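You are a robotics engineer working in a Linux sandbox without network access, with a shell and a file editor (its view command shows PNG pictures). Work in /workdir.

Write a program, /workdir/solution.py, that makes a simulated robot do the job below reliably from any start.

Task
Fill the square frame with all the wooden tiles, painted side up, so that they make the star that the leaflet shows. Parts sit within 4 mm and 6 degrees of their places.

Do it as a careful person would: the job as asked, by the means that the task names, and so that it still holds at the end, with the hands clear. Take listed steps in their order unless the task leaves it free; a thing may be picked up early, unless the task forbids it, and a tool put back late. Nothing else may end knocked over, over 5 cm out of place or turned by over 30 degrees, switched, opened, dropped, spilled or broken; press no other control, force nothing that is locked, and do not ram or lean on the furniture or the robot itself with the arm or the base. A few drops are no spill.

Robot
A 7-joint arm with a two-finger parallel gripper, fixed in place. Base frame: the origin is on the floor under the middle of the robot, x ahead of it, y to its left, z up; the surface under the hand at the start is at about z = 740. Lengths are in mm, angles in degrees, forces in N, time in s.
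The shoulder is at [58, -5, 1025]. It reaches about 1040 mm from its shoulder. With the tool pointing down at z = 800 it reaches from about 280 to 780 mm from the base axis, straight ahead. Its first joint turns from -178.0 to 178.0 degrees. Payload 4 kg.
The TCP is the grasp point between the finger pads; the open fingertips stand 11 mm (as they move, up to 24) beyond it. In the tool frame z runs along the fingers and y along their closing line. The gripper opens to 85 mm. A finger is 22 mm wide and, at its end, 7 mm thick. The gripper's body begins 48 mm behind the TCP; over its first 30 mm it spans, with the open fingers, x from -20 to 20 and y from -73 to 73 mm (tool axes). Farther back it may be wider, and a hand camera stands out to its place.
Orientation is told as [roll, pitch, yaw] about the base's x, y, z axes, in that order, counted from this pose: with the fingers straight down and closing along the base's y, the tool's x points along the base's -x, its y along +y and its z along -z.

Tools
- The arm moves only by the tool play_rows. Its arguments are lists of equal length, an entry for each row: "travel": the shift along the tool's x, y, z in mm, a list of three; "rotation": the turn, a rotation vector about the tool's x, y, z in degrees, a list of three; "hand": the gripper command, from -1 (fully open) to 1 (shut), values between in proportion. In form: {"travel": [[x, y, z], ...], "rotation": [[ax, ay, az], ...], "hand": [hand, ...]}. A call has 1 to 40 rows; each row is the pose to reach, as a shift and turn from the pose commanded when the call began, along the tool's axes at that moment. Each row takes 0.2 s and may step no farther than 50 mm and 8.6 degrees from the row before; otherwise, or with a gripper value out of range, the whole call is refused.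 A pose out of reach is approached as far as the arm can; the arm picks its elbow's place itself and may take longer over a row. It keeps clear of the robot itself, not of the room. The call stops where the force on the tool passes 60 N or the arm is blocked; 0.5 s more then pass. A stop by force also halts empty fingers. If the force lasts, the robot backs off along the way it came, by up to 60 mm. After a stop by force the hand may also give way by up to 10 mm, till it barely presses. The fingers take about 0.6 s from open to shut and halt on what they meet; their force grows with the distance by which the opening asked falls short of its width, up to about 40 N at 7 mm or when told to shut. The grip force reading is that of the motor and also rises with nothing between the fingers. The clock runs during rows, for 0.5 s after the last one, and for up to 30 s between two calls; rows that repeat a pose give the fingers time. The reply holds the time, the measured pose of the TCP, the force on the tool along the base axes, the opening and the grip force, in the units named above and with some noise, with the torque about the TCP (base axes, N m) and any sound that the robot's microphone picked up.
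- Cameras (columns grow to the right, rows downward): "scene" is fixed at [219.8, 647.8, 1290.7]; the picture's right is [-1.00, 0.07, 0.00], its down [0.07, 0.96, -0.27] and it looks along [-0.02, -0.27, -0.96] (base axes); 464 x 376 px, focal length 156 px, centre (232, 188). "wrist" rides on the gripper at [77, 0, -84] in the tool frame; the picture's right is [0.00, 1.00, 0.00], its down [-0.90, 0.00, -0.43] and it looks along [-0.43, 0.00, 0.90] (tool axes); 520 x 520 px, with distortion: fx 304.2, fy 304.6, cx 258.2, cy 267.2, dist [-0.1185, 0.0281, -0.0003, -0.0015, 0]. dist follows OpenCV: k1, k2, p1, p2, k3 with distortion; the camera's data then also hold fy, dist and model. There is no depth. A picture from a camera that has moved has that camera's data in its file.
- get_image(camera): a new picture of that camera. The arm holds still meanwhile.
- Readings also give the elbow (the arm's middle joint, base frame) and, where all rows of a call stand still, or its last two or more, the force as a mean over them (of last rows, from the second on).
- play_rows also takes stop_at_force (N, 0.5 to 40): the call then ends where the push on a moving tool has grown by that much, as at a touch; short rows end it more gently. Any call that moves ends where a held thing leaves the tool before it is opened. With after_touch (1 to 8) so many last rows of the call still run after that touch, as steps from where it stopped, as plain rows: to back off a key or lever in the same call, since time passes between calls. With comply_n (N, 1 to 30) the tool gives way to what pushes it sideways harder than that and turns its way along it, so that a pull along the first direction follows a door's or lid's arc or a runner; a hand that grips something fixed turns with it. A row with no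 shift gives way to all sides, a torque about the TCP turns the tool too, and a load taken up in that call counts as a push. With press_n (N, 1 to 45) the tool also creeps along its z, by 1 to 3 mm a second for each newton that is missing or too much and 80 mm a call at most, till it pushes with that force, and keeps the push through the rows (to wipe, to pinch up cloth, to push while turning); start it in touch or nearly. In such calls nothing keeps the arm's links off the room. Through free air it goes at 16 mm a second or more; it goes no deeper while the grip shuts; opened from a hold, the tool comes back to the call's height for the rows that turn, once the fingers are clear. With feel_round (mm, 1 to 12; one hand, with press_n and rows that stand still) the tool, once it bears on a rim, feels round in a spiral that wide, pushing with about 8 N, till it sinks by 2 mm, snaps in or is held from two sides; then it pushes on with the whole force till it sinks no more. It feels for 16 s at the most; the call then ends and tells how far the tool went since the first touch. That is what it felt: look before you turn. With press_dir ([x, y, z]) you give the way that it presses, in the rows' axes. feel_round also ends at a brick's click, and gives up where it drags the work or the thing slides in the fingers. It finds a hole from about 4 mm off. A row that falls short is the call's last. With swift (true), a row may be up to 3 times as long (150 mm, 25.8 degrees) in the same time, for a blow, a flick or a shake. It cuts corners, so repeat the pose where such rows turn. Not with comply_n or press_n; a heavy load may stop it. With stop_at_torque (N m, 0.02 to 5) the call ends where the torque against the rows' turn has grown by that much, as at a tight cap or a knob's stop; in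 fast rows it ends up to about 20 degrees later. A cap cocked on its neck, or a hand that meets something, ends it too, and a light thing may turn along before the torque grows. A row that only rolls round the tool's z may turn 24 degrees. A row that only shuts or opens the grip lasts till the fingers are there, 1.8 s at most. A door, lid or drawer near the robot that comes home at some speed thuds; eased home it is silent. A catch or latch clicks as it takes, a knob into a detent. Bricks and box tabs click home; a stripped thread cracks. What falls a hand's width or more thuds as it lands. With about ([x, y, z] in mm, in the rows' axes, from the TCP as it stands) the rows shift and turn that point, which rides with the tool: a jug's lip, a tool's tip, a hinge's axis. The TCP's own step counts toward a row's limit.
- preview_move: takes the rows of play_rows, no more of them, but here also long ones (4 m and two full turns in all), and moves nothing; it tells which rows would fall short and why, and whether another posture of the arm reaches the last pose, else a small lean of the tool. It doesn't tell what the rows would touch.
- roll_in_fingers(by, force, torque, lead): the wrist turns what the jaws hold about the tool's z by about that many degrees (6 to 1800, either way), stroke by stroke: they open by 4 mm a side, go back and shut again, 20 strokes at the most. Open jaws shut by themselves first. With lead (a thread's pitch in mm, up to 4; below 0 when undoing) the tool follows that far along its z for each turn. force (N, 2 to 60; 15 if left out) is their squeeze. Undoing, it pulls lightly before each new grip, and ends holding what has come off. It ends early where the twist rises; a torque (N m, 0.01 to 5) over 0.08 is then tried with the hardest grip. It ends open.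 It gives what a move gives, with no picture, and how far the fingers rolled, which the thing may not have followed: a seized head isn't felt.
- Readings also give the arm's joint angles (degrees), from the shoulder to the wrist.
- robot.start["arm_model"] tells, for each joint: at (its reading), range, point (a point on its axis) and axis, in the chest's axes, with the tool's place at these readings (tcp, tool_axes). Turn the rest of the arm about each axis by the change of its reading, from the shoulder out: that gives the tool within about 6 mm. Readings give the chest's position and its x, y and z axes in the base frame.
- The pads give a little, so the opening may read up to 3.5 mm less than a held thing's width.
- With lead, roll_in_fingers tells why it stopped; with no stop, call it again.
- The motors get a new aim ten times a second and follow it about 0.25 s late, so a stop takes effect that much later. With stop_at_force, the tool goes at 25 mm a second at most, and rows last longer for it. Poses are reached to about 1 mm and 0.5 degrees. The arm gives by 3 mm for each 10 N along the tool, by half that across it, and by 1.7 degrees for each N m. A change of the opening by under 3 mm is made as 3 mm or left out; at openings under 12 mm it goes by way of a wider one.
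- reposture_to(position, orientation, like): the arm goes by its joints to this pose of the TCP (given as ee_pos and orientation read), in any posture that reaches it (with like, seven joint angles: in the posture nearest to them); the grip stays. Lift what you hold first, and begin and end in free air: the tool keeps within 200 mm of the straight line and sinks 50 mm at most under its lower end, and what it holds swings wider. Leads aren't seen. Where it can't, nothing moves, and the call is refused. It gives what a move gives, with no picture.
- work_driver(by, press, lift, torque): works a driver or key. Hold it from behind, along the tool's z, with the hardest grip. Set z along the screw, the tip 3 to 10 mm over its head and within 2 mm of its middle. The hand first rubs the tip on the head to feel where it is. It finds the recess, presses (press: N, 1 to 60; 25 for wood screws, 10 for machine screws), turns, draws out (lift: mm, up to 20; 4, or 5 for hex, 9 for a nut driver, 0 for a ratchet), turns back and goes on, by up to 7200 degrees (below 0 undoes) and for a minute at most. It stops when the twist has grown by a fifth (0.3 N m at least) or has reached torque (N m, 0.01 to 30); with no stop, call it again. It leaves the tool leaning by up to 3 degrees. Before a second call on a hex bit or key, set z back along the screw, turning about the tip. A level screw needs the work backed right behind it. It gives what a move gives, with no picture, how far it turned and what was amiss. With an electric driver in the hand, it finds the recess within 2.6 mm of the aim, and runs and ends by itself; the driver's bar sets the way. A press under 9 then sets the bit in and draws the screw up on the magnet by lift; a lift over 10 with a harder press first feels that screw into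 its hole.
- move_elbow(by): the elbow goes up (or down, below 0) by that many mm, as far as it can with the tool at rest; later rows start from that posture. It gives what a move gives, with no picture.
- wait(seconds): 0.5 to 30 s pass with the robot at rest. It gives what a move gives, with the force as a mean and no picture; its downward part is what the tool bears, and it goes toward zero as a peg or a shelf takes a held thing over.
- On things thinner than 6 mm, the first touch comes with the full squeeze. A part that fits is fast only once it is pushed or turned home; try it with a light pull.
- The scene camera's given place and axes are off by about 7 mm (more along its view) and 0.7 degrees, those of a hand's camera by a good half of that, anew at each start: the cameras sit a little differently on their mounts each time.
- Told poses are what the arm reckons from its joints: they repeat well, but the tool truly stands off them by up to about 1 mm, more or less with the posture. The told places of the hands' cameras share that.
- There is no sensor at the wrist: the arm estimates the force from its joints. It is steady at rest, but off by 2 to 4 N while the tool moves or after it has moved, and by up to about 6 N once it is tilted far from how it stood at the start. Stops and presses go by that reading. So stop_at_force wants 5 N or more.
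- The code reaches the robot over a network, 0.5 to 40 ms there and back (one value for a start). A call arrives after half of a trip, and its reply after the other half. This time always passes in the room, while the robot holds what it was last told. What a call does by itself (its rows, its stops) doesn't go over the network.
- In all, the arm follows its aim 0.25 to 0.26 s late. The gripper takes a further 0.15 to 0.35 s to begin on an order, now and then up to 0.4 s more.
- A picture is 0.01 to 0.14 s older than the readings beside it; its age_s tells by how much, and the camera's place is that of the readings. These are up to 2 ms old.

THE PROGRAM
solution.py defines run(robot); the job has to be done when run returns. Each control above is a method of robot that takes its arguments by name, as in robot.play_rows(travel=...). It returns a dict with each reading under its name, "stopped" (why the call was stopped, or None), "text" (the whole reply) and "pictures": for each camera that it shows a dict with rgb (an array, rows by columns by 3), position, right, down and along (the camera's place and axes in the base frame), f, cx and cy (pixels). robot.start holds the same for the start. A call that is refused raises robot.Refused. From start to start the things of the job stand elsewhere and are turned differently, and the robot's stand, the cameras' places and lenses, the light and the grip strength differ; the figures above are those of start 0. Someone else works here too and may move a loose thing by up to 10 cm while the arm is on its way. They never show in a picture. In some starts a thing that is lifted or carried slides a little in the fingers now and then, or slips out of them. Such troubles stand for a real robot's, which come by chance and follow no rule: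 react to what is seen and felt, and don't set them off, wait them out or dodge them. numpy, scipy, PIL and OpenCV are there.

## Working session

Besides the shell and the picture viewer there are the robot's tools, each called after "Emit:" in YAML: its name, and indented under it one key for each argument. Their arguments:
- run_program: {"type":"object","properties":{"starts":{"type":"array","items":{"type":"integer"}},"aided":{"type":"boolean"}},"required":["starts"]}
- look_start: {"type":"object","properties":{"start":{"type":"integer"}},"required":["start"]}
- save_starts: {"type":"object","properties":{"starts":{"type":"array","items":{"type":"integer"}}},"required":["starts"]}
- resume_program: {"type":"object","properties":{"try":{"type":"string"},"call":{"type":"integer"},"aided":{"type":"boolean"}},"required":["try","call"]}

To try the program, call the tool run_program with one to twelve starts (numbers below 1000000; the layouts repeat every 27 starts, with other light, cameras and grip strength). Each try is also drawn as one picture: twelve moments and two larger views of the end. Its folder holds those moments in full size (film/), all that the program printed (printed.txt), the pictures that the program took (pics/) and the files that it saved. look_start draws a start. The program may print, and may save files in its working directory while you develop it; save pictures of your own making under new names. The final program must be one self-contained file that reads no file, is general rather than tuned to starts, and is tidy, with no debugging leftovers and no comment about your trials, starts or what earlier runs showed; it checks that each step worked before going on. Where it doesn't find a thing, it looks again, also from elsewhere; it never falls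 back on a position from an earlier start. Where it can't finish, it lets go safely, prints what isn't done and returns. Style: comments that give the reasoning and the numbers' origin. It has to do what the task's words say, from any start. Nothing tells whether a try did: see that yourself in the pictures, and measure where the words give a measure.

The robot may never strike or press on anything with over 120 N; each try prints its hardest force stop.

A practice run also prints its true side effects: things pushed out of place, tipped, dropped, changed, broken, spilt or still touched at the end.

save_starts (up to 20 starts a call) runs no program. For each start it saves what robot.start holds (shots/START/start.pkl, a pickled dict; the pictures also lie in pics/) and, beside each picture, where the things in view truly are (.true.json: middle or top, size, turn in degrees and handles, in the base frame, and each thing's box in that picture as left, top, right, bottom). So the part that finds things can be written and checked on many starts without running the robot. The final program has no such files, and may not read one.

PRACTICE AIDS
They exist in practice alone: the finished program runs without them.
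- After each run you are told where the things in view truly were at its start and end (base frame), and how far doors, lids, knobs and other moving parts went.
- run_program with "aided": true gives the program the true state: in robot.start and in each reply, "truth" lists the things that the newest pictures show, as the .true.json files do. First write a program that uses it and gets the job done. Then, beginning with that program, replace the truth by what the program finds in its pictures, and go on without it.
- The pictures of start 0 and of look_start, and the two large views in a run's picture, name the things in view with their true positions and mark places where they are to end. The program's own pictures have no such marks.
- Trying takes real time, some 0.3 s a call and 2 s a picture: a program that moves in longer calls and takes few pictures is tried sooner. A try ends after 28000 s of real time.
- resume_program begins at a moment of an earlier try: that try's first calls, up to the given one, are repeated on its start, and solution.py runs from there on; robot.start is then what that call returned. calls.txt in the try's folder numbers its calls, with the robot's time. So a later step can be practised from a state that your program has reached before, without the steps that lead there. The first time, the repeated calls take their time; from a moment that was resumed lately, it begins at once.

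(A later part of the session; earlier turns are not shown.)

```bash
cd /workdir && cat src/60_find.py src/65_tiles.py
```

```text
# ------------------------------------------------- finding the larger things

class Plan:
    """A square map of one level of the room, drawn from pictures."""

    def __init__(self, centre, half, cell, z):
        self.cell = cell
        steps = np.arange(-half, half + 1.0, cell)
        x, y = np.meshgrid(centre[0] + steps, centre[1] + steps)
        self.points = np.stack([x, y, np.full_like(x, z)], -1)

    def draw(self, views, images):
        """The mean of the views' images on the map, and where any view sees it."""
        total, count = 0.0, 0.0
        for view, image in zip(views, images):
            pixels = view.project(self.points)
            seen = view.inside(pixels) & (view.sample(np.float32(view.cover(view.fingers, 3)), pixels) == 0)
            total, count = total + view.sample(np.float32(image), pixels) * seen, count + seen
        return np.float32(total / np.maximum(count, 1)), np.float32(count > 0)

    def means(self, drawn, yaw, x_span, y_span):
        """At each cell, the mean over a rectangle laid out from that cell at this yaw.
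        Parts that no view has seen draw the mean toward 0."""
        corners = block(x_span, y_span, (0, 1)).corners[:4] @ spin(yaw).T / self.cell
        half = int(np.abs(corners).max()) + 2
        kernel = np.zeros((2 * half + 1,) * 2, np.uint8)
        cv2.fillConvexPoly(kernel, np.int32((corners[:, :2] + half) * 16), 255, cv2.LINE_AA, 4)
        kernel = np.float32(kernel / kernel.sum())
        values, seen = (cv2.filter2D(image, -1, kernel, borderType=cv2.BORDER_CONSTANT) for image in drawn)
        return values / np.maximum(seen, 0.5)

    def peaks(self, score, yaws, count, apart):
        """The best (score, pose) of score(yaw), at least apart mm from each other."""
        scores = np.array([score(yaw) for yaw in yaws])
        best, found = scores.max(axis=0), []
        for _ in range(count):
            cell = np.unravel_index(best.argmax(), best.shape)
            found.append((best[cell], Pose(spin(yaws[scores[:, cell[0], cell[1]].argmax()]), self.points[cell])))
            best[np.linalg.norm(self.points - self.points[cell], axis=2) < apart] = -np.inf
        return found


def find_frame(view, centre):
    """The frame in one picture, or None. Its rim is lighter than what lies to either
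    side of it, and warmer than the table, whatever the light."""
    plan = Plan(centre, 520.0, 4.0, TABLE + FLOOR + RIM)
    light = plan.draw([view], [view.logs[..., 1]])
    warm = plan.draw([view], [view.logs[..., 0] - view.logs[..., 2]])

    def score(yaw):
        sides = []
        for side in yaw + np.arange(4) * 90.0:
            inner, rim, outer = (plan.means(light, side, span, (-75, 75)) for span in ((68, 77), (87, 97), (107, 114)))
            warmer = plan.means(warm, side, (87, 97), (-75, 75)) - plan.means(warm, side, (107, 114), (-75, 75))
            sides.append(np.clip(rim - inner, -0.1, 0.15) + np.clip(rim - outer, -0.1, 0.15) + np.clip(warmer, -0.1, 0.2))
        return (np.mean(sides, axis=0) + np.min(sides, axis=0)) * cv2.erode(light[1], np.ones((35, 35)))

    for merit, pose in plan.peaks(score, np.arange(0.0, 90.0, 4.0), 3, 60.0):
        frame = Frame(pose.raised(-RIM))
        # An uncalibrated camera shows the frame up to 12 mm too high or low.
        share = fit([frame], [view], [10.0, 10.0, 6.0, 0.7, 0.7, 10.0])
        note("frame?", round(merit, 2), round(share, 2), frame.pose.p.round())
        if merit > 0.3 and share > 0.55:
            return Frame(Pose(spin(frame.pose.yaw), frame.pose.p).at_height(TABLE + FLOOR))
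    return None


def learn_table(frame, views):
    """Take the table's colour from just outside the frame: the bluer half of what
    shows there is table, the rest may be boards, tiles or leaflet."""
    ring = frame.pose([along(a) * (OUTER + 14.0) + along(a + 90.0) * s - UP * FLOOR
                       for a in range(0, 360, 90) for s in range(-100, 101, 5)])
    logs = np.vstack([view.sample(view.logs, view.project(ring))[~view.hidden(ring, frame.bodies)] for view in views])
    warmth = logs[:, 0] - logs[:, 2]
    views[0].known.table = np.median(logs[np.abs(warmth - np.percentile(warmth, 30)) < 0.04], axis=0)


def table_pixels(view, slack=0.09):
    red, blue, light = view.tones()
    return (np.abs(red - blue) < slack) & (np.abs(red) < 0.08) & (light > -0.8)


def find_boards(frame, table_top, views):
    """The boards: rectangles that are nowhere the table's colour, with table round them."""
    plan = Plan(frame.pose.p, 640.0, 5.0, TABLE + BOARD.height)
    table = plan.draw(views, [table_pixels(view) for view in views])
    wood = plan.draw(views, [np.subtract(*view.tones()[:2]) > 0.4 for view in views])
    x, y = BOARD.outline.max(axis=0)

    def score(yaw):
        rims = [plan.means(table, yaw + a, (p + 5, p + 20), (-q, q)) for a, p, q in
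                ((0, x, y), (90, y, x), (180, x, y), (270, y, x))]
        return plan.means(wood, yaw, (-x, x), (-y, y)) + np.mean(rims, axis=0) / 2 - 2 * plan.means(table, yaw, (-x, x), (-y, y))

    boards = []
    for merit, pose in plan.peaks(score, np.arange(0.0, 180.0, 3.0), 3, 210.0):
        board = Body(BOARD, pose.raised(-BOARD.height / 2))
        if np.linalg.norm(board.pose.p - frame.pose.p) < 190.0:
            continue
        share = fit([board], views, FLAT, reaches=(8, 4, 2, 2))
        note("board?", round(merit, 2), round(share, 2), board.pose.p.round(1), round(board.pose.yaw, 1))
        if merit > 0.8 and share > 0.5 and table_top.distance(board.pose.p - UP * 30.0) < 0:
            boards.append(board)
    return boards[:2]


def find_leaflet(frame, views):
    """The leaflet, by its foot: a long strip of white paper with table before it. Or None."""
    plan = Plan(frame.pose.p, 560.0, 5.0, TABLE)
    papers = [(np.abs(red) < 0.1) & (np.abs(red - blue - 0.17) < 0.13) & (light > 0.1)
              for red, blue, light in (view.tones() for view in views)]
    paper = plan.draw(views, papers)
    table = plan.draw(views, [table_pixels(view) & ~white for view, white in zip(views, papers)])
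    half = (-LEAFLET.height / 2, LEAFLET.height / 2)

    def score(yaw):
        return (plan.means(paper, yaw, (1, 20), half) + plan.means(table, yaw, (-12, -2), half)
                - plan.means(table, yaw, (1, 80), half))

    # It faces the robot, give or take.
    merit, foot = plan.peaks(score, heading(frame.pose.p) + np.arange(-70.0, 71.0, 1.5), 1, 0.0)[0]
    note("leaflet?", round(merit, 2), foot.p.round(), round(foot.yaw, 1))
    if merit < 0.9:
        return None
    return Body(LEAFLET, foot @ Pose(turn([90.0, 0, 0]), [-LEAFLET.outline[0, 0], 0, 0]))


def find_table(frame, views):
    """The part of the table top that has been seen, as a slab."""
    plan = Plan(frame.pose.p, 800.0, 8.0, TABLE)
    table = plan.draw(views, [table_pixels(view, 0.06) for view in views])[0]   # strict, as the walls are grey too
    table = cv2.morphologyEx(np.uint8(table > 0.5), cv2.MORPH_OPEN, np.ones((3, 3)))
    labels = cv2.connectedComponents(table)[1]
    near = labels[(np.linalg.norm(plan.points - frame.pose.p, axis=2) < 300.0) & (table > 0)]
    sizes = np.bincount(near)
    points = plan.points[np.isin(labels, np.flatnonzero(sizes > 0.1 * sizes.max()))]
    return Body(Prism(hull(points), 40.0), Pose(p=UP * (TABLE - 20.0)))


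# --------------------------------------------------------- finding the tiles

def colour_maps(view, room):
    """For each kind's paint and for bare wood, how much each pixel looks like it,
    from -1 to 1; 0 where it can't be told. The limits lie midway between the tones
    of the paints and those of the boards (redness 0.26, blueness -0.37) and table."""
    red, blue, light = view.tones()
    warm = red - blue
    maps = {SQUARE: (-red - 0.14) / 0.07, RED: (red - 0.58) / 0.12,
            YELLOW: np.minimum(-blue - red - 0.3, red - 0.05) / 0.08}
    # White paint is pale against wood, though its sides take on some of the wood's glow.
    pale = np.maximum((blue + 0.17) / 0.04, np.minimum((blue + 0.24) / 0.06, 0.0))
    pale = np.minimum.reduce([pale, (red + 0.08) / 0.04, (0.35 - red) / 0.05, (light + 0.9) / 0.2])
    # Against the table it is only a little warmer or lighter than the table close by.
    on_wood = view.cover(room.bases)
    plain = np.float32(table_pixels(view) & ~on_wood & (light < 0.35))
    around = [cv2.blur(tone * plain, (121, 121)) / (cv2.blur(plain, (121, 121)) + 0.02) for tone in (warm, light)]
    unlike = np.maximum((cv2.GaussianBlur(warm, (0, 0), 1.0) - around[0] - 0.045) / 0.025,
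                        (light - around[1] - 0.25) / 0.08)
    maps[TRIANGLE] = np.where(cv2.erode(np.uint8(on_wood), np.ones((7, 7))), pale, np.minimum(pale, unlike))
    # Bare wood says little where boards or frame are the background.
    bare = np.minimum.reduce([(-blue - 0.13) / 0.04, (red + 0.02) / 0.04, -maps[RED], -maps[YELLOW]])
    maps["bare"] = np.minimum(bare, np.where(on_wood, np.clip((blue + 0.3) / 0.08, 0.0, 0.5), 1.0))
    # The rim is as pale as a tile, and so are wall and floor beyond the table.
    grid = np.stack(np.meshgrid(*(np.linspace(0, n - 1, 65) for n in view.size)), -1)
    beyond = room.table.distance(view.on_level(grid, TABLE - 1.0)).reshape(65, 65)
    doubt = (cv2.resize(beyond, tuple(view.size)) > 0) & ~on_wood | view.cover(room.frame.bodies[1:], 2)
    for key in (TRIANGLE, "bare"):
        # Opening removes the thin fringe where wood blurs into the table.
        maps[key] = cv2.morphologyEx(np.where(doubt, np.minimum(maps[key], 0), maps[key]), cv2.MORPH_OPEN, np.ones((5, 5)))
    # Another paint may be a tile in front, so it counts less against a kind than the background does.
    painted = np.maximum.reduce([maps[kind] for kind in KINDS]) > 0.5
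    maps = {key: np.where(painted & (key in KINDS), np.maximum(image, -0.4), image) for key, image in maps.items()}
    unknown = view.cover(view.fingers + ([room.leaflet] if room.leaflet else []), 4)
    unknown[[0, -1]] = unknown[:, [0, -1]] = True
    return {key: np.float32(np.clip(image, -1.0, 1.0) * ~unknown) for key, image in maps.items()}


def area_sum(row_sums, pixels, edges, count=12):
    """For many convex figures at once, the sum of an image over each. row_sums are
    its running sums along the rows; pixels holds each figure's corners."""
    a, b = (pixels[:, edges[:, k], None] for k in (0, 1))
    top, bottom = a[..., 1].min(axis=1), a[..., 1].max(axis=1)
    y = top + (bottom - top) * (np.arange(count, dtype=np.float32) + 0.5) / count
    part = (y[:, None] - a[..., 1]) / (b[..., 1] - a[..., 1] + 1e-4)
    x, crossed = a[..., 0] + part * (b[..., 0] - a[..., 0]), np.abs(part - 0.5) <= 0.501
    left, right = (View.sample(row_sums, np.stack([k * np.where(crossed, k * x, -3e4).max(axis=1) - 0.5, y], -1))
                   for k in (-1, 1))
    return ((right - left) * (bottom - top)).mean(axis=1)


class Match:
    """How well poses of a tile near a point fit the colours in some views."""

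    def __init__(self, kind, point, views):
        self.kind, self.looks = kind, []
        for view in views:
            colours = view.colours
            scale = (view.camera.local(point)[2] / view.focal[0]) ** 2 / len(views)
            self.looks.append((view, np.cumsum(colours[kind] * np.float32(scale), axis=1),
                               np.cumsum((colours["bare"] - colours[kind]) * np.float32(scale), axis=1)))
        edges = np.array(kind.shape.edges)
        self.outline = np.vstack([edges[(edges[:, 2] < 2)], edges[(edges[:, 2] > edges[:, 3]) & (edges[:, 3] > 1)]])
        self.underside = edges[edges[:, 2] == 1]

    def __call__(self, R, p):
        """The area (square mm) of right colour under each pose, less that of wrong colour."""
        corners = np.einsum("nij,cj->nci", R, self.kind.shape.corners) + p[:, None]
        score = -30.0 * np.maximum(TABLE - 1.0 - corners[..., 2].min(axis=1), 0.0)
        for view, paint, bare in self.looks:
            pixels = np.float32(view.project(corners))
            shows = np.einsum("ni,ni->n", R[..., 2], p - view.camera.p) > self.kind.height / 2
            score += area_sum(paint, pixels, self.outline) + shows * area_sum(bare, pixels, self.underside)
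        return score

    def climb(self, R, p, spread, rounds=14, axes=np.eye(3)):
        """Improve many poses by ever smaller random steps, dropping the worst on the
        way. spread counts as give does in fit. Returns the survivors, best first."""
        dice, score = np.random.default_rng(len(p)), self(R, p)
        for k in range(rounds):
            keep = np.argsort(-score)[:int(100 * 0.08 ** (k / (rounds - 1)))]
            R, p, score, n = R[keep], p[keep], score[keep], len(keep)
            tries = 480 // n
            steps = dice.normal(size=(tries * n, 2, 3)) * np.reshape(spread, (2, 3)) * 0.15 ** (k / rounds)
            steps = steps * dice.uniform(0.2, 1.0, (tries * n, 1, 1)) @ axes.T
            new_R = Rotation.from_rotvec(steps[:, 1], degrees=True).as_matrix() @ np.tile(R, (tries, 1, 1))
            new_p = steps[:, 0] + np.tile(p, (tries, 1))
            new = self(new_R, new_p)
            best = new.reshape(tries, n).argmax(axis=0) * n + np.arange(n)
            better = new[best] > score
            R[better], p[better], score[better] = new_R[best[better]], new_p[best[better]], new[best[better]]
        return [Pose(R[i], p[i]) for i in np.argsort(-score)]


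def seeing(views, point, room, most=5):
    """The nearest views that show the point well."""
    probes = point + np.array([[0, 0, 0], [18, 0, 0], [-18, 0, 0], [0, 18, 0], [0, -18, 0]])
    good = [view for view in views if not view.hidden(probes, [room.leaflet] if room.leaflet else []).any()]
    return sorted(good, key=lambda view: np.linalg.norm(view.camera.p - point))[:most]


def colouring(tile, views, others):
    """How well the faces of a tile that the views show have their colours, from -1 to 1."""
    shape, total, weight = tile.shape, 0.0, 1e-6
    for view in views:
        sight = unit(tile.pose.local(view.camera.p))
        for k, face in enumerate(shape.faces):
            middle = shape.corners[face].mean(axis=0)
            points = tile.pose([middle + part * (c - middle) for c in shape.corners[face] for part in (0.3, 0.7)])
            share = max(sight @ shape.normals[k] - 0.15, 0.0) * (1.0 if k < 2 else 0.5) * ~view.hidden(points, others)
            total += share @ view.sample(view.colours["bare" if k == 1 else tile.kind], view.project(points))
            weight += share.sum()
    return total / weight


def settle(tile, views, room):
    """Fit a tile to its edges. If it then lies about flat on something, it lies exactly
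    so. Returns the share of its edges that the views bear out, 0 if its colours are wrong."""
    others = [body for body in room.near(tile.pose.p, 80.0) if body is not tile]
    start = tile.pose
    share = fit([tile], views, FREE if len(views) > 1 else [10, 10, 1, 1.5, 1.5, 10], others)
    for pose in (start, tile.pose):
        up = pose.R[:, 2]
        z = min(room.levels(pose.p, 20.0) + tile.kind.height / 2, key=lambda z: abs(z - pose.p[2]))
        if abs(up[2]) > np.cos(np.radians(7.0)) and abs(pose.p[2] - z) < 3.5:
            flat = Tile(tile.kind, Pose(shortest_turn(up, UP * np.sign(up[2])) @ pose.R, pose.p).at_height(z))
            flat_share = fit([flat], views, FLAT + [0, 0, 0.3, 0, 0, 0], others, (4, 3, 2, 2))
            if flat_share > 0.85 * share and abs(flat.pose.p[2] - z) < 2.0:
                tile.pose, share = flat.pose.at_height(z), flat_share
                break
    return share * (colouring(tile, views, others) > 0.25)


def locate(kind, seed, views, room):
    """The tile of this kind near the seed, in whatever way it lies; or None. The colours
    lead to within some 20 degrees of its pose, and the edges decide."""
    dice, match, found = np.random.default_rng(0), Match(kind, seed, views), []

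    def weigh(pose):
        tile = Tile(kind, pose)
        share = settle(tile, views, room)
        found.append((share, match(tile.pose.R[None], tile.pose.p[None])[0], tile))
        return max(found, key=lambda entry: entry[0] * entry[1])

    # Most tiles lie flat, so that is always tried by itself, either side up.
    for flip in (0.0, 180.0):
        R = Rotation.from_euler("xz", [(flip, yaw) for yaw in dice.uniform(0, 360, 400)], degrees=True).as_matrix()
        p = seed + dice.normal(size=(400, 3)) * 7.0
        p[:, 2] = dice.choice(room.levels(seed, 30.0), 400) + kind.height / 2
        weigh(match.climb(R, p, [5.0, 5.0, 0.0, 0.0, 0.0, 12.0], 8)[0])
    R, p = Rotation.from_quat(dice.normal(size=(2000, 4))).as_matrix(), seed + dice.normal(size=(2000, 3)) * 7.0
    tried = []
    for pose in match.climb(R, p, [6.0, 6.0, 5.0, 16.0, 16.0, 16.0]):
        if all(angle_between(pose.R[:, 2], up) > 10.0 for up in tried):
            tried.append(pose.R[:, 2])
            share, area, tile = weigh(pose)
    if share < 0.8 or abs(tile.pose.R[2, 2]) < 0.999:
        start = tile.pose
        for angle in range(0, 360, 60):
            share, area, tile = weigh(start @ Pose(turn(along(angle) * 14.0)))
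    note("tile?", kind.name, seed.round(), len(views), "share %.2f area %.0f" % (share, area), tile.pose.p.round(1), round(tile.tilt))
    apart = all(body.gaps(tile.shape, tile.pose.R[None], tile.pose.p[None])[0] > -4.0 for body in room.near(seed, 80.0))
    return tile if share > 0.5 and area > 250.0 and apart else None


def strike_out(view, tiles):
    """Pixels that known tiles explain say nothing about others."""
    explained = view.cover(tiles, 3)
    for image in view.colours.values():
        image[explained] = 0.0


def blobs(view, kind, room):
    """(area, place) of each patch of this kind's colour on the table that could be a tile."""
    mask = (view.colours[kind] > 0.2) | ((view.colours["bare"] > 0.55) & (kind is TRIANGLE))
    _, _, stats, middles = cv2.connectedComponentsWithStats(cv2.morphologyEx(np.uint8(mask), cv2.MORPH_OPEN, np.ones((5, 5))))
    for pixels, middle in zip(stats[1:, 4], middles[1:]):
        point = view.on_level([middle], TABLE + 22.0)[0]
        area = pixels * (view.camera.local(point)[2] / view.focal[0]) ** 2
        if 200.0 < area < 15000.0 and room.table.distance(point - UP * 40.0) < 10.0:
            yield area, point


def update_tiles(views, room):
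    """Bring the room's tiles up to date with the views: follow those that are known, drop
    those that are gone, add the new. Returns the places of colours still unexplained."""
    for view in views:
        view.colours = colour_maps(view, room)
    for tile in list(room.tiles):
        near = seeing(views, tile.pose.p, room)
        if len(near) > 1:
            if settle(tile, near, room) < 0.6:
                room.tiles.remove(tile)
    known = list(room.tiles)
    for view in views:
        strike_out(view, known)
    unexplained = []
    for kind in (RED, YELLOW, SQUARE, TRIANGLE):   # the tall ones hide the others
        tried = []
        for _, seed in sorted((blob for view in views for blob in blobs(view, kind, room)), key=lambda blob: -blob[0]):
            near = seeing(views, seed, room)
            if any(np.linalg.norm(seed - p) < 20.0 for p in tried) or any(tile.distance(seed) < 8.0 for tile in room.tiles):
                continue
            tried.append(seed)
            tile = locate(kind, seed, near, room) if len(near) > 1 else None
            if tile:
                room.tiles.append(tile)
                for view in views:
                    strike_out(view, [tile])
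            else:
                unexplained.append((kind, seed))
    return [(kind, seed) for kind, seed in unexplained if all(tile.distance(seed) > 12.0 for tile in room.tiles)]


def strays(view, room, point, reach):
    """Does the view show tile colours near the point that no known tile explains?"""
    view.colours = colour_maps(view, room)
    strike_out(view, room.tiles + view.held)
    return any(area > 300.0 and np.linalg.norm((place - point)[:2]) < reach
               for kind in KINDS for area, place in blobs(view, kind, room))


def follow_frame(views, room):
    """Fit the frame, with the tiles in it, to the views. It seems to stand a little
    differently in each posture of the arm. False if it isn't where it was."""
    things = [room.frame] + room.framed
    before = [thing.pose for thing in things]
    for thing, pose in zip(things, before):
        thing.pose = pose.raised(TABLE + FLOOR - before[0].p[2])
    bodies = [body for view in views for body in view.held] + room.tiles
    fit(things, views, FLAT + [0, 0, 0.15, 0, 0, 0], bodies)
    share = fit([Frame(room.frame.pose)], views, FLAT / 100, bodies, (2,))
    note("frame share %.2f" % share, before[0].step_to(room.frame.pose).round(2))
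    if share < 0.55:
        for thing, pose in zip(things, before):
            thing.pose = pose
    return share >= 0.55


def follow_held(tile, view, room):
    """Fit the held tile. The pads keep it centred and square to them, so it can only
    have slid along them or swung about their line. False if it isn't made out."""
    axes, start, others = view.tool.R, tile.pose, []
    share = fit([tile], [view], [3.0, 0.5, 0.1, 0.02, 0.02, 0.5], others, axes=axes)
    slid = Tile(tile.kind, start)
    if share < 0.8:
        view.colours = colour_maps(view, room)
        strike_out(view, room.tiles)
        R, p = np.tile(start.R, (100, 1, 1)), np.tile(start.p, (100, 1))
        slid.pose = Match(tile.kind, start.p, [view]).climb(R, p, [4.0, 0.0, 3.0, 0.0, 8.0, 0.0], 10, axes)[0]
    slid_share = fit([slid], [view], [8.0, 0.3, 8.0, 0.1, 8.0, 0.5], others, axes=axes)
    note("held %.2f %.2f" % (share, slid_share), *[np.r_[(d := start.step_to(t.pose))[:3] @ axes, d[3:] @ axes].round(2) for t in (tile, slid)])
    if slid_share > share + 0.08:
        tile.pose, share = slid.pose, slid_share
    return share > 0.5
```

```bash
cd /workdir && cat src/70_plan.py; cat my/harness.py my/data.py my/show.py
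```

```text
# ---------------------------------------------------------------- planning

DEPTH = 6.0       # of the fingertips down a tile's side; its neighbours end 5 to 8 mm under its top
LET_GO = 7.0      # the opening grows by this to release, little enough for the neighbours
STAND_OFF = 55.0  # the last look at a tile is from this far back along the fingers
FLIGHT = TABLE + 95.0   # lowest TCP height on the way: a held tile then clears those on the boards


class Grasp:
    """A way to take a tile: hold is the tool's pose in the tile's axes."""

    def __init__(self, tile, hold, width, opening, cost):
        self.tile, self.hold, self.width, self.opening, self.cost = tile, hold, width, opening, cost

    @property
    def pose(self):
        return self.tile.pose @ self.hold

    @property
    def stand_off(self):
        return self.pose @ Pose(p=-STAND_OFF * UP)


def grasps(tile, room, arm, for_laying):
    """The ways to take a tile that are in reach and touch nothing else. A grip for
    laying is shallow, centred, on the painted side and nearly square to the tile."""
    found, (kind, normal) = [], (tile.kind, tile.pose.R[:, 2])
    upper = normal if normal[2] >= 0 or for_laying else -normal
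    for middle, closing, width, demerit in kind.grips:
        y, by_faces = tile.pose.R @ closing, closing[2] > 0.5
        if abs(y[2]) > 0.85 or (for_laying and demerit):
            continue
        straight = unit(y * y[2] - UP) if by_faces else -upper
        if for_laying:
            choices = itertools.product(range(-24, 25, 6), (0.0, -1.8), (0.0,))
        else:
            choices = itertools.product(range(-90, 91, 8 if by_faces else 6), (0.0, 3.0), (0.0, -5.0, 5.0))
        poses, costs = [], []
        for pitch, deeper, aside in choices:
            z = turn(y * pitch) @ straight
            lean = angle_between(z, -UP)
            anchor = tile.pose(middle) + (-5.0 * z if by_faces else upper * (kind.height / 2 - DEPTH))
            for sign in (1, -1) * int(lean < 76.0):
                R = np.array([np.cross(sign * y, z), sign * y, z]).T
                poses.append(Pose(R, anchor + R @ [aside, 0.0, deeper - finger_tip(width)]))
                costs.append(demerit + lean / 80.0 + abs(aside) / 12.0
                             + (abs(pitch) / 12.0 - deeper if for_laying else -deeper / 15.0))
        R, p = stack(poses)
        costs = np.array(costs) + arm.awkward(R, p)
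        left = np.flatnonzero(arm.spare_reach(R, p) > 0)
        left = left[room.clearance(R[left], p[left], width, ignore=tile) > 0.3]
        # Open wide where there is room, to allow for errors; else only just enough.
        for extra, demerit in ((17.0, 0.0), (11.0, 0.4), (6.0, 1.2)):
            opening = min(width + extra, 85.0)
            spare = room.clearance(R[left], p[left], opening, ignore=tile)
            for i, gap in zip(left[spare > 1.0], spare[spare > 1.0]):
                found.append(Grasp(tile, tile.pose.inverse() @ poses[i], width, opening,
                                   costs[i] + demerit + max(4.0 - gap, 0.0) / 4.0))
            left = left[spare <= 1.0]
    return found


def route(room, arm, start, joints, goal, width, held=None):
    """Legs of a clear way, up, across and down, and the joints at its end; None if none is found."""
    need = min(room.clearance(*stack([start, goal]), width, held).min(), 8.0) - 0.5
    for rise, inward in ((0, 0), (35, 0), (35, 70), (100, 0), (100, 140), (200, 140)):
        stops = []
        for pose in (start, goal):
            stop = pose.at_height(max(start.p[2], goal.p[2], FLIGHT) + rise)
            toward_robot = -along(arm.azimuth(stop.p))
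            stop = stop.shifted(toward_robot * inward)
            for _ in range(3):
                stop = stop.shifted(toward_robot * max(-arm.spare_reach(stop.R, stop.p), 0.0))
            stops.append(stop)
        stops = [b for a, b in zip([start] + stops, stops + [goal]) if np.abs(a.step_to(b)).max() > 1e-6] or [goal]
        legs, end = arm.legs(start, joints, stops)
        if legs is None:
            break
        poses = [pose for a, b, laps in legs for pose in arm.line(a, b, laps, 10.0, 5.0)]
        if room.clearance(*stack(poses), width, held).min() >= need:
            return legs, end
    return None, joints


def approach(room, arm, grasp):
    """The joints at the grasp if the hand can get there from where it is, else None."""
    way_in = arm.line(grasp.stand_off, grasp.pose, 0, 8.0)
    if room.clearance(*stack(way_in), grasp.opening).min() < 0.5:
        return None
    legs, joints = route(room, arm, arm.aim, arm.joints, grasp.stand_off, arm.opening)
    return joints if legs and arm.legs(grasp.stand_off, joints, [grasp.pose])[0] else None


def hover_height(room):
    """How high over the frame's floor a tile waits for the last look before it goes in."""
    return max([RIM] + [tile.corners[:, 2].max() - room.frame.pose.p[2] for tile in room.framed]) + 10.0


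def plan_laying(tile, places, room, arm):
    """A grasp and a place (the tile's pose in the frame's axes) such that the tile
    can go straight in. None if it has to be set down and gripped anew first."""
    options = [(grasp, place @ Pose(spin(angle))) for grasp in grasps(tile, room, arm, True)
               for place in places for angle in range(0, 360, tile.kind.period)]
    if not options:
        return None
    R, p = stack([room.frame.pose @ place @ grasp.hold for grasp, place in options])
    rise, widths = hover_height(room), np.array([grasp.width for grasp, _ in options])
    # The fingers may stop on a neighbour with the tile 3 mm over the floor; it is well down its slot by then.
    spare = np.minimum.reduce([room.clearance(R, p + 3.0 * UP, widths[0] + more, ignore=tile) for more in (0.0, LET_GO)])
    free = room.clearance(R, p + rise * UP, widths[0], ignore=tile, enough=25.0)
    twist = [np.linalg.norm(turn_vector(grasp.pose.R.T @ axes)) for (grasp, _), axes in zip(options, R)]
    cost = np.array([grasp.cost for grasp, _ in options]) + arm.awkward(R, p) + np.array(twist) / 500.0 - free / 25.0
    cost[(spare < 0.5) | (arm.spare_reach(R, p + rise * UP) < 0)] = np.inf
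    joints = {}
    for i in [i for i in np.argsort(cost) if cost[i] < np.inf][:25]:
        grasp, place = options[i]
        if grasp not in joints:
            joints[grasp] = approach(room, arm, grasp)
        if joints[grasp] is not None and arm.legs(grasp.stand_off, joints[grasp], [Pose(R[i], p[i]).raised(rise)])[0]:
            return grasp, place
    return None


class Release:
    """The best slant at which to let go of a held tile over a flat top. A tile comes to rest
    on the face that the plumb line from its middle passes through, so a hand that leans
    far enough tips it from its side, or from its back, to lie painted side up.
    down is the plumb line in the tool's axes; height is that of the TCP over the top."""

    SLANTS = np.array([turn(along(angle) * lean) @ UP for angle in range(0, 360, 15) for lean in np.arange(3.0, 79.0, 2.5)])

    def __init__(self, kind, hold, width):
        shape = kind.shape
        downs = np.vstack([-hold.R[2], UP, self.SLANTS])
        plumb = downs @ hold.R.T
        # How far inside each face's outline the plumb line passes, in degrees.
        inside = np.full((len(downs), len(shape.faces)), np.inf)
        for a, b, face, _ in shape.edges:
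            inside[:, face] = np.minimum(inside[:, face], plumb @ unit(np.cross(shape.corners[a], shape.corners[b])))
        face, sure = inside.argmax(axis=1), np.degrees(np.arcsin(inside.max(axis=1)))
        fall = np.degrees(np.arccos(np.clip((plumb * shape.normals[face]).sum(axis=1), -1, 1)))
        tile_low = (downs @ hold.local(shape.corners).T).max(axis=1)
        hand_low = np.max([(downs @ part.corners.T).max(axis=1) + margin + 1.0 for opening in (width, width + LET_GO)
                           for part, margin in zip(hand_parts(round(opening)), HAND_MARGINS)], axis=0)
        drop = np.maximum(hand_low - tile_low, 0.0)
        to_go = np.choose(np.minimum(face, 2), [12.0, 0.0, 6.0])   # on its back, done, on its side
        cost = to_go + fall / 40.0 + drop / 5.0 + np.maximum(18.0 - sure, 0.0) / 4.0 + (1.0 - downs[:, 2]) / 2.0
        cost[(drop > 6.0) | (downs[:, 2] < 0.2)] = 99.0
        best = cost.argmin()
        self.cost, self.down, self.fall = cost[best], downs[best], fall[best]
        self.height = tile_low[best] + drop[best]
        self.kind, self.hold, self.width = kind, hold, width


def plan_setting(release, room, arm, start, joints, ignore=None):
    """The tool's pose for setting a tile down on a free spot in easy reach, or None."""
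    cells = Plan(room.frame.pose.p, 560.0, 16.0, TABLE).points.reshape(-1, 3)
    reach = np.linalg.norm((cells - arm.shoulder)[:, :2], axis=1)
    cells = cells[(reach > 400.0) & (reach < arm.REACH - 45.0)]
    radius = release.kind.shape.radius + release.fall / 4.0
    spots = []
    for base in [room.table] + room.boards + room.frame.bodies[:1]:
        top = base.corners[0, 2]
        # It has to lie well within its base, most of all the table, and clear of what stands on that.
        spare = -base.shape.outline_distance(base.pose.local(cells)) - (radius + 25.0 if base is room.table else radius - 15.0)
        for body in room.bodies:
            if body is not ignore and body.corners[:, 2].max() > top + 2.0:
                spare = np.minimum(spare, -radius + Prism(hull(body.corners), 1.0).outline_distance(cells))
        spots += [(np.linalg.norm(cell - room.frame.pose.p) / 300.0 - min(gap, 25.0) / 12.0, np.r_[cell[:2], top])
                  for cell, gap in zip(cells, spare) if gap > 3.0]
    spots = sorted(spots, key=lambda spot: spot[0])[:150:2]
    slant, held = shortest_turn(release.down, -UP), Tile(release.kind, release.hold.inverse())
    poses, cost = [], []
    for (merit, spot), angle in itertools.product(spots, range(0, 360, 20)):
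        R = spin(angle) @ slant
        poses.append(Pose(R, np.r_[(spot - R @ held.pose.p)[:2], spot[2] + release.height]))
        cost.append(merit + np.linalg.norm(turn_vector(start.R.T @ R)) / 400.0)
    if not poses:
        return None
    R, p = stack(poses)
    opened = release.width + LET_GO
    spare = np.minimum(room.clearance(R, p + 7.0 * UP, opened, ignore=ignore),
                       room.clearance(R, p - 40.0 * R[..., 2], opened, ignore=ignore) + 3.0)
    cost = np.array(cost) + arm.awkward(R, p) - spare / 4.0
    cost[(spare < 7.0) | (arm.spare_reach(R, p) < 10.0)] = np.inf
    for i in [i for i in np.argsort(cost) if cost[i] < np.inf][:120]:
        legs, end = arm.legs(start, joints, [poses[i].raised(30.0), poses[i]])
        if legs and arm.excess(end) < -4.0:
            return poses[i]
    return None


def plan_fetching(tile, room, arm):
    """The grasp that brings a tile nearest to lying painted side up on a free spot; or None."""
    options = grasps(tile, room, arm, False)
    costs = [grasp.cost + Release(tile.kind, grasp.hold, grasp.width).cost for grasp in options]
    for i in np.argsort(costs)[:40]:
        grasp = options[i]
        joints = approach(room, arm, grasp)
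        release = Release(tile.kind, grasp.hold, grasp.width)
        if joints is not None and plan_setting(release, room, arm, grasp.stand_off, joints, tile):
            note("fetch: cost %.1f, of it release %.1f, fall %.0f" % (costs[i], release.cost, release.fall), grasp.width, grasp.pose.R[:, 2].round(2), release.down.round(2))
            return grasp
    return None


def plan_entry(kind, goal, room):
    """Poses that take a tile down into its slot, and its least room on the way. Just
    over each level of neighbours it moves to where it clears them best, if need be right
    up against the taller ones that it is already between. At the floor it slides home."""
    floor, span = room.frame.pose.p[2], np.arange(-4.2, 4.3, 0.3)
    steps = np.array(list(itertools.product(span, span, np.arange(-2.0, 2.1, 0.5))))
    R = Rotation.from_euler("z", steps[:, 2], degrees=True).as_matrix() @ goal.R
    p = goal.p + steps * [1, 1, 0]
    astray = np.hypot(steps[:, 0], steps[:, 1]) + np.radians(np.abs(steps[:, 2])) * kind.shape.radius
    levels = {}
    for body in room.near(goal.p, kind.shape.radius + 8.0):
        top = round((body.corners[:, 2].max() - floor) / 2.0) * 2.0
        if top > 2.0 and body.gaps(kind.shape, *stack([goal]))[0] < 8.0:
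            levels[top] = np.minimum(levels.get(top, np.inf), body.gaps(kind.shape, R, p))
    way, passed, least = [], np.full(len(p), np.inf), np.inf
    for top in sorted(levels, reverse=True):
        best = np.argmax(np.minimum(levels[top], 2.0) + 3.0 * np.minimum(passed - 0.3, 0.0) - 0.1 * astray)
        way.append((Pose(R[best], p[best]), top + 2.5))
        passed, least = np.minimum(passed, levels[top]), min(least, levels[top][best])
    best = np.argmax(3.0 * np.minimum(passed - 0.3, 0.0) - astray)
    return way + [(Pose(R[best], p[best]), 0.0)], least


# ======== development harness
import pickle, time, traceback, copy
_LOG, _CALLS, _STATE = [], [], {}
def note(*words):
    with np.printoptions(precision=2, suppress=True, linewidth=200):
        _LOG.append("[%d %.0f] " % (len(_CALLS), _STATE.get('t', 0)) + " ".join(str(w) for w in words))
class _Spy:
    def __init__(self, robot):
        self._r, self.start, self.Refused = robot, robot.start, robot.Refused
    def __getattr__(self, name):
        def call(**kw):
            r = getattr(self._r, name)(**kw)
            c = {k: v for k, v in r.items() if k != 'pictures'}
            c['pictures'] = {k: {a: b for a, b in v.items() if a != 'rgb'} for k, v in (r.get('pictures') or {}).items()}
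            _CALLS.append((name, kw, c)); _STATE['t'] = r.get('t', _STATE.get('t', 0))
            return r
        return call
_run = run
def run(robot):
    t0 = time.process_time()
    try:
        _run(_Spy(robot))
    except Exception:
        note(traceback.format_exc()); print(traceback.format_exc()[-600:])
    n = [l for l in _LOG if 'TROUBLE' in l]
    print('t', _STATE.get('t'), 'cpu %.0f' % (time.process_time() - t0), 'troubles', len(n), '|'.join(l.replace('TROUBLE: ', '') for l in n)[:400])
    open('log.txt', 'w').write('\n'.join(_LOG) + '\n')
    pickle.dump(({k: v for k, v in robot.start.items() if k != 'pictures'}, _CALLS), open('calls.pkl', 'wb'))
import pickle,sys,time,glob,json
exec(''.join(open(f).read() for f in sorted(glob.glob('/workdir/src/*.py'))))
sys.path.insert(0,'/workdir/my'); from show import grid
np.set_printoptions(precision=2,suppress=True,linewidth=200)
STARTS=(27,31,32,37,42,48,49,50,53)
def load(s):
    L=pickle.load(open(f'/workdir/runs/006_start{s}/log.pkl','rb')); cam=Camera()
    fr=[t for t in L[0]['truth'] if 'frame' in t['name']][0]
    V=[View(l['pic'],cam,Pose(*l['pose']),l['width']) for l in L]
    frame=Frame(Pose(spin(fr['yaw']),fr['centre'][:2]+[747.5]))
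    share=calibrate(frame,V[:5]); learn_table(frame,V[:5])
    T=list({tuple(t['centre']):t for l in L for t in l['truth']}.values())
    return V,frame,T
def draw(v,bodies,sc=1,im=None,col=(0,255,255)):
    if im is None: im=cv2.resize(v.rgb,None,fx=sc,fy=sc,interpolation=cv2.INTER_CUBIC)
    for b in bodies:
        C=b.corners; eye=b.pose.local(v.camera.p); fr=b.shape.normals@eye>b.shape.offsets
        for a,c,f,g in b.shape.edges:
            if not fr[f]: continue
            Q=np.linspace(C[a],C[c],8); Q=Q[v.camera.local(Q)[:,2]>20]
            P=(v.project(Q)+.5)*sc-.5
            cv2.polylines(im,[np.int32(P*16)],False,(255,0,255) if 1 in (f,g) and fr[1] else col,1,cv2.LINE_AA,4)
    return im
def load_room(s):
    import os
    V,frame,T=load(s); f=f'/tmp/room{s}.pkl'; room=Room(frame)
    if os.path.exists(f): a,b,c=pickle.load(open(f,'rb'))
    else:
        t=find_table(frame,V[5:]); l=find_leaflet(frame,V[5:])
        a,b,c=[(x.pose.R,x.pose.p) for x in find_boards(frame,t,V[5:])],(l.pose.R,l.pose.p),t.shape.outline; pickle.dump((a,b,c),open(f,'wb'))
    room.boards=[Body(BOARD,Pose(*x)) for x in a]; room.leaflet=Body(LEAFLET,Pose(*b)); room.table=Body(Prism(c,40.),Pose(p=UP*720))
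    return V,room,T
import pickle,cv2,numpy as np,sys
def grid(ims,cols,sc,out='my/a.png'):
    ims=[cv2.resize(i,None,fx=sc,fy=sc,interpolation=cv2.INTER_AREA if sc<1 else cv2.INTER_CUBIC) for i in ims]
    while len(ims)%cols: ims.append(ims[0]*0)
    cv2.imwrite(out,np.vstack([np.hstack(ims[i:i+cols]) for i in range(0,len(ims),cols)])[:,:,::-1])
```

```bash
cd /workdir && cat src/80_job.py
```

```text
# ----------------------------------------------------------------- the job

class Job:
    def __init__(self, robot):
        self.robot, self.arm, self.camera = robot, Arm(robot), Camera()
        self.room = None
        self.grasp = None    # while a tile is held
        self.source = None   # the tool's pose where that tile was taken

    # ---- moving and looking

    @property
    def held(self):
        """The held tile in the tool's axes."""
        return self.grasp and Tile(self.grasp.tile.kind, self.grasp.hold.inverse())

    def go(self, goal):
        arm = self.arm
        if self.room:
            legs, _ = route(self.room, arm, arm.aim, arm.joints, goal, arm.width, self.held)
        else:
            legs, _ = arm.legs(arm.aim, arm.joints, [goal])
        if not legs:
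            raise Trouble("no clear way to %s" % goal.p.round())
        arm.travel(legs)

    def picture(self):
        view = View(self.robot.get_image(camera="wrist")["pictures"]["wrist"], self.camera, self.arm.pose, round(self.arm.width))
        if self.grasp:
            view.held = [Tile(self.held.kind, self.arm.pose @ self.held.pose)]
        return view

    def pictures(self, poses):
        """A picture from each of the poses that the arm can get to."""
        views = []
        for pose in poses:
            if not self.room or self.room.clearance(*stack([pose]), 85.0)[0] > 8.0:
                try:
                    self.go(pose)
                    views.append(self.picture())
                except Trouble as trouble:
                    note("skipped a view:", trouble)
        return views

    def circle(self, point, height, sides, back=0.0):
        """Poses that look at a point from these sides, beginning with the nearer end."""
        if abs(self.arm.joints[6] - 170.0 - sides[0] * 0.85) > abs(self.arm.joints[6] - 170.0 - sides[-1] * 0.85):
            sides = sides[::-1]
        return [self.arm.view_pose(point, height, side, back) for side in sides]

    def find_the_frame(self):
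        """Find the frame and calibrate the wrist camera on it. The scene camera tells where
        to look first; failing that, the hand sweeps the table in front of the robot."""
        arm = self.arm
        scene = View(self.robot.get_image(camera="scene")["pictures"]["scene"], Camera())
        middle = scene.on_level([scene.centre], TABLE)[0]
        guess = find_frame(scene, middle)
        sweep = [np.r_[arm.shoulder[:2], TABLE] + along(arm.azimuth(middle) + turned) * 520.0 for turned in (0, -30, -60, 25)]
        for point in [guess.pose.p] * bool(guess) + sweep:
            for view in self.pictures([arm.view_pose(point, 260.0, -30.0)]):
                frame = find_frame(view, point)
                if not frame:
                    continue
                views = self.pictures([arm.view_pose(frame.pose.p, height, side)
                                       for height, side in ((150, -30), (120, -115), (150, -205), (120, -295))])
                frame = views and find_frame(views[0], frame.pose.p)
                if frame and len(views) > 2 and calibrate(frame, views) > 0.7:
                    learn_table(frame, views)
                    note("camera", self.camera.fix.p.round(2), "frame", frame.pose.p.round(1), round(frame.pose.yaw, 1))
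                    return frame, views
                self.camera.fix = Pose()
        raise Trouble("the frame was not found")

    def survey(self, frame, views=(), wider=False):
        """Look over the table to both sides of the frame and take stock."""
        arm = self.arm
        azimuth = arm.azimuth(frame.pose.p)
        ahead = azimuth + wrap(frame.pose.yaw - azimuth, 90.0)
        if wider:
            stations = ((-420, 90, -280), (-200, 120, -150), (-300, -110, -40), (0, -110, -60), (300, -110, -40), (200, 120, -170), (400, 90, -260))
        else:
            stations = ((200, -40, -295), (370, -30, -265), (330, 0, -170), (370, -20, -70), (170, -30, -35),
                        (-170, -30, -35), (-370, -20, -60), (-330, 0, -170), (-370, -40, -260), (-190, -40, -290))
        views = list(views) + self.pictures([arm.view_pose(frame.pose.p + along(ahead + 90.0) * left + along(ahead) * far, 250.0 + 40.0 * wider, side)
                                             for left, far, side in stations])
        if self.room is None:
            self.room = Room(frame)
            self.room.table = find_table(frame, views)
            # A wall may stand at any edge of the table, except toward the robot.
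            ring = [arm.shoulder + along(angle) * 380.0 for angle in range(0, 360, 30)]
            self.room.bounds = Body(Prism(hull(np.vstack([self.room.table.corners, ring])), 4000.0), Pose())
        room = self.room
        if not wider or len(room.boards) < 2:
            room.boards = max(find_boards(frame, room.table, views), room.boards, key=len)
        if not wider or not room.leaflet:
            room.leaflet = find_leaflet(frame, views) or room.leaflet
        for kind, place in update_tiles(views, room):
            if self.missing(kind) > 0 and all(tile.distance(place) > 12.0 for tile in room.tiles):
                self.look_closely(place)
        # A fifth tile of a kind is one that has left its old place unseen.
        for kind in KINDS:
            for tile in [tile for tile in room.tiles if tile.kind is kind and self.missing(kind) < 0]:
                self.look_closely(tile.pose.p)

    def missing(self, kind):
        return 4 - sum(tile.kind is kind for tile in self.room.tiles)

    def look_closely(self, point, height=100.0):
        """Look at a place from three sides and bring the tiles there up to date."""
        room, point = self.room, np.r_[point[:2], TABLE + 25.0]
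        self.arm.set_opening(85.0)
        views = self.pictures(self.circle(point, height, (-50, -165, -280), 35.0))
        if len(seeing(views, point, room)) < 3:
            views += self.pictures(self.circle(point, height + 50.0, (-105, -225)))
        if np.linalg.norm(point - room.frame.pose.p) < 130.0 and views and not follow_frame(views, room):
            self.refind_frame()
        return update_tiles(views, room)

    def refind_frame(self):
        """The frame has been moved: find it again, and keep what lies in it with it."""
        room = self.room
        for side in (-60.0, -180.0, -290.0):
            for view in self.pictures([self.arm.view_pose(room.frame.pose.p, 280.0, side)]):
                found = find_frame(view, room.frame.pose.p)
                if found and fit([found], [view], FLAT, room.tiles) > 0.6:
                    yaw = room.frame.pose.yaw + wrap(found.pose.yaw - room.frame.pose.yaw, 90.0)
                    motion = Pose(spin(yaw), found.pose.p) @ room.frame.pose.inverse()
                    for thing in room.framed + [room.frame]:
                        thing.pose = motion @ thing.pose
                    return
        raise Trouble("the frame was not found again")

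    def take_stock(self, point):
        """After something unforeseen at this point: look there, then ever wider till all tiles are known."""
        unexplained = self.look_closely(point)
        if any(self.missing(kind) for kind in KINDS):
            unexplained = self.look_closely(point, 210.0)
        for kind, place in unexplained:
            if self.missing(kind) > 0:
                self.look_closely(place)
        for wider in (False, True):
            if any(self.missing(kind) for kind in KINDS):
                self.survey(self.room.frame, wider=wider)

    # ---- handling tiles

    def take(self, grasp):
        """Pick a tile up, after a last look at it and its surroundings."""
        arm, room, tile = self.arm, self.room, grasp.tile
        self.focus = tile.pose.p
        self.go(grasp.stand_off)
        view = self.picture()
        view.colours = colour_maps(view, room)
        before = tile.pose
        share = settle(tile, [view], room)
        note("take", tile.kind.name, tile.pose.p.round(1), "share %.2f" % share, before.step_to(tile.pose).round(1))
        if share < 0.55:
            tile.pose = before
            raise Trouble("the %s is not where it was" % tile.kind.name)
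        if strays(view, room, tile.pose.p, 75.0):
            raise Trouble("something new lies by the %s" % tile.kind.name)
        arm.set_opening(grasp.opening)
        if not arm.creep(grasp.pose @ Pose(p=-30.0 * UP), grasp.pose):
            raise Trouble("the fingers met something on the way to the %s" % tile.kind.name)
        self.source = arm.aim
        # The fingers centre the tile between them, wherever along them it lies.
        grasp.hold = grasp.hold @ Pose(p=grasp.pose.local(arm.pose.p) * [1, 0, 1])
        arm.set_opening(0.0)
        note("width", arm.width, grasp.width, arm.reply["grasp_force"])
        if abs(arm.width - grasp.width + 0.5) > 3.5:
            arm.set_opening(grasp.opening)
            raise Trouble("the grip on the %s is %.0f mm wide" % (tile.kind.name, arm.width))
        room.tiles.remove(tile)
        self.grasp = grasp
        lifted = arm.aim.raised(20.0)
        if not arm.creep(lifted, force=15.0) or not arm.play(arm.line(lifted, grasp.stand_off if False else lifted.raised(20.0), 0, 10.0)):
            raise Trouble("the %s did not come up" % tile.kind.name)

    def check_hold(self):
        """A picture in which the held tile has been measured; raises Trouble if it is gone."""
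        if self.arm.width < self.grasp.width - 12.0:
            raise Trouble("the tile has slipped out")
        view = self.picture()
        made_out = follow_held(view.held[0], view, self.room)
        if made_out:
            self.grasp.hold = view.held[0].pose.inverse() @ view.tool
        return view, made_out

    def let_go(self, back):
        """Open a little and draw the fingers back along themselves."""
        arm, tile = self.arm, self.grasp.tile
        tile.pose = arm.pose @ self.held.pose
        self.room.tiles.append(tile)
        self.grasp, self.focus = None, tile.pose.p
        arm.set_opening(min(arm.width + LET_GO, 85.0))
        start = arm.aim
        arm.play(arm.line(start, start @ Pose(p=-15.0 * UP), 0, 5.0) + arm.line(start @ Pose(p=-15.0 * UP), start @ Pose(p=-back * UP), 0, 20.0))
        return tile

    def set_down(self):
        """Put the held tile on a free spot, as near to painted side up as the hold allows."""
        arm, room, grasp = self.arm, self.room, self.grasp
        self.check_hold()
        release = Release(grasp.tile.kind, grasp.hold, grasp.width)
        pose = plan_setting(release, room, arm, arm.aim, arm.joints)
        if pose is None:
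            raise Trouble("no free spot for the %s" % grasp.tile.kind.name)
        note("set down", pose.p.round(), "fall %.0f cost %.1f" % (release.fall, release.cost), release.down.round(2))
        self.go(pose.raised(30.0))
        arm.creep(pose.raised(10.0))
        touched = not arm.creep(pose.raised(0.3), step=2.0, force=6.0)
        note("  touched", touched, (arm.pose.p - pose.p).round(1))
        tile = self.let_go(45.0)
        room.tiles.remove(tile)
        self.go(arm.aim.raised(40.0))
        self.take_stock(tile.pose.p)

    def lay(self, place):
        """Lower the held tile into its place, steering by one picture that shows both."""
        arm, room, grasp = self.arm, self.room, self.grasp
        kind = grasp.tile.kind
        for attempt in range(4):
            self.go((room.frame.pose @ place @ grasp.hold).raised(hover_height(room) + 3.0 * attempt))
            view, made_out = self.check_hold()
            self.focus = room.frame.pose.p
            if not made_out:
                raise Trouble("the held %s was not made out" % kind.name)
            if not follow_frame([view], room):
                raise Trouble("the frame is not where it was")
            if strays(view, room, room.frame.pose(place.p), 70.0):
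                raise Trouble("something new lies in the frame")
            way, least = plan_entry(kind, room.frame.pose @ place, room)
            if least < 0.2:
                raise Trouble("the slot for the %s is too narrow" % kind.name)
            # It goes down till it nearly lies on the floor, or the fingers nearly on its neighbours.
            home, lifts = way[-1][0] @ grasp.hold, np.arange(0.4, 12.0, 0.4)
            clear = np.minimum(*[room.clearance(*stack([home.raised(z) for z in lifts]), grasp.width + more) for more in (0.0, LET_GO)])
            lift = lifts[np.argmax(clear > 0.6)]
            if lift > 5.5 or clear.max() <= 0.6:
                raise Trouble("the %s sits too deep in the fingers" % kind.name)
            stops = []
            for (pose, height), (before, _) in zip(way, way[:1] + way):
                stops += [(each @ grasp.hold).raised(max(height, lift)) for each in (before, pose)]
            arm.creep(stops[0].at_height(arm.aim.p[2]), stops[0], step=3.0)
            error = stops[0].step_to(arm.pose)
            entered = arm.creep(*stops[1:], step=1.6, force=6.0)
            high = (arm.pose @ self.held.pose).p[2] - way[-1][0].p[2]
            note("lay", kind.name, "least %.1f lift %.1f" % (least, lift), "err", error.round(2), stops[-1].step_to(arm.pose).round(2), entered, "high %.1f" % high, arm.force)
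            if high < lift + 2.0:
                break
            arm.creep(arm.aim.at_height(stops[0].p[2] + 5.0), force=20.0)
        else:
            raise Trouble("the %s does not go in" % kind.name)
        tile = self.let_go(65.0)
        tile.pose = way[-1][0]
        self.check_laid(tile)

    def check_laid(self, tile):
        """Measure the tile just laid and those that it may have pushed."""
        room = self.room
        self.arm.set_opening(85.0)
        view = self.picture()
        view.colours = colour_maps(view, room)
        if not follow_frame([view], room):
            raise Trouble("the frame is not where it was")
        for each in sorted(room.framed, key=lambda other: other is not tile):
            if np.linalg.norm(each.pose.p - tile.pose.p) < 75.0 and seeing([view], each.pose.p, room):
                before = each.pose
                share = settle(each, [view], room)
                note("  laid" if each is tile else "  next", each.kind.name[:5], "share %.2f" % share, before.step_to(each.pose).round(2))
                if share < 0.5 or each.tilt > 1.0:
                    each.pose = before
                    raise Trouble("a %s does not lie as it should" % each.kind.name)

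    # ---- the order of the work

    def progress(self):
        """The places still open, as (kind, pose in the frame's axes), and the tiles not in a place."""
        room, places, loose = self.room, [], list(self.room.tiles)
        for kind, pose, outward in star():
            for tile in loose:
                local = room.frame.pose.inverse() @ tile.pose
                # The task allows 4 mm and 6 degrees; the rest is kept for errors of measuring.
                if (tile.kind is kind and tile.tilt < 2.0 and np.linalg.norm(local.p - pose.p) < 3.5
                        and abs(wrap(local.yaw - pose.yaw, kind.period)) < 4.0):
                    loose.remove(tile)
                    break
            else:
                places.append((kind, pose.shifted(outward)))
        return places, loose

    def step(self, places, loose):
        """Lay one tile of the leaflet's present step, or bring one nearer to being laid."""
        arm, room = self.arm, self.room
        kind = places[0][0]
        # A tile that lies astray in the frame is in the way of all others, so it goes first.
        tiles = [tile for tile in loose if tile in room.framed] or [tile for tile in loose if tile.kind is kind]
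        tiles.sort(key=lambda tile: (tile.tilt > 2.0, np.linalg.norm(tile.pose.p - room.frame.pose.p)))
        for tile in tiles:
            if tile.tilt > 2.0 and not tile.examined:
                self.look_closely(tile.pose.p)
                for each in room.near(tile.pose.p, 15.0):
                    each.examined = True
                return
            plan = tile.kind is kind and plan_laying(tile, [pose for each, pose in places if each is kind], room, arm)
            if plan:
                self.take(plan[0])
                return self.lay(plan[1])
        for tile in tiles:
            grasp = plan_fetching(tile, room, arm)
            if grasp:
                self.take(grasp)
                return self.set_down()
        raise Trouble("no %s can be taken" % kind.name)

    def get_clear(self):
        """After trouble: put down what the hand still holds, and lift the hand off the work."""
        arm = self.arm
        if self.grasp and arm.width < self.grasp.width - 12.0:
            self.grasp, self.focus = None, arm.pose.p
        if self.grasp:
            try:
                arm.creep(arm.aim.raised(max(FLIGHT - arm.aim.p[2], 1.0)), force=20.0)
                self.set_down()
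            except Trouble as trouble:
                note("trouble:", trouble)
        if self.grasp and arm.width > self.grasp.width - 12.0:
            self.go(self.source.raised(40.0))
            arm.creep(self.source, step=3.0, force=6.0)
            self.let_go(45.0)
        self.grasp = None
        if arm.aim.p[2] < FLIGHT:
            arm.creep(arm.aim @ Pose(p=-40.0 * UP), force=20.0)

    def work(self):
        frame, views = self.find_the_frame()
        self.focus = frame.pose.p
        self.survey(frame, views)
        if any(self.missing(kind) for kind in KINDS):
            self.survey(frame, wider=True)
        troubles = 0
        for _ in range(90):
            places, loose = self.progress()
            try:
                if not places:
                    self.look_closely(self.room.frame.pose.p, 130.0)
                    if not self.progress()[0]:
                        return
                else:
                    self.step(places, loose)
            except Trouble as trouble:
                note("TROUBLE:", trouble)
                troubles += 1
                if troubles > 12:
                    raise
                self.get_clear()
                self.take_stock(self.focus)


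def run(robot):
    job = Job(robot)
    try:
        job.work()
    except Trouble as trouble:
        print("Stopped:", trouble)
    if job.room:
        places, _ = job.progress()
        print("Not laid: " + ", ".join(kind.name for kind, _ in places) if places else "The star is complete.")
```

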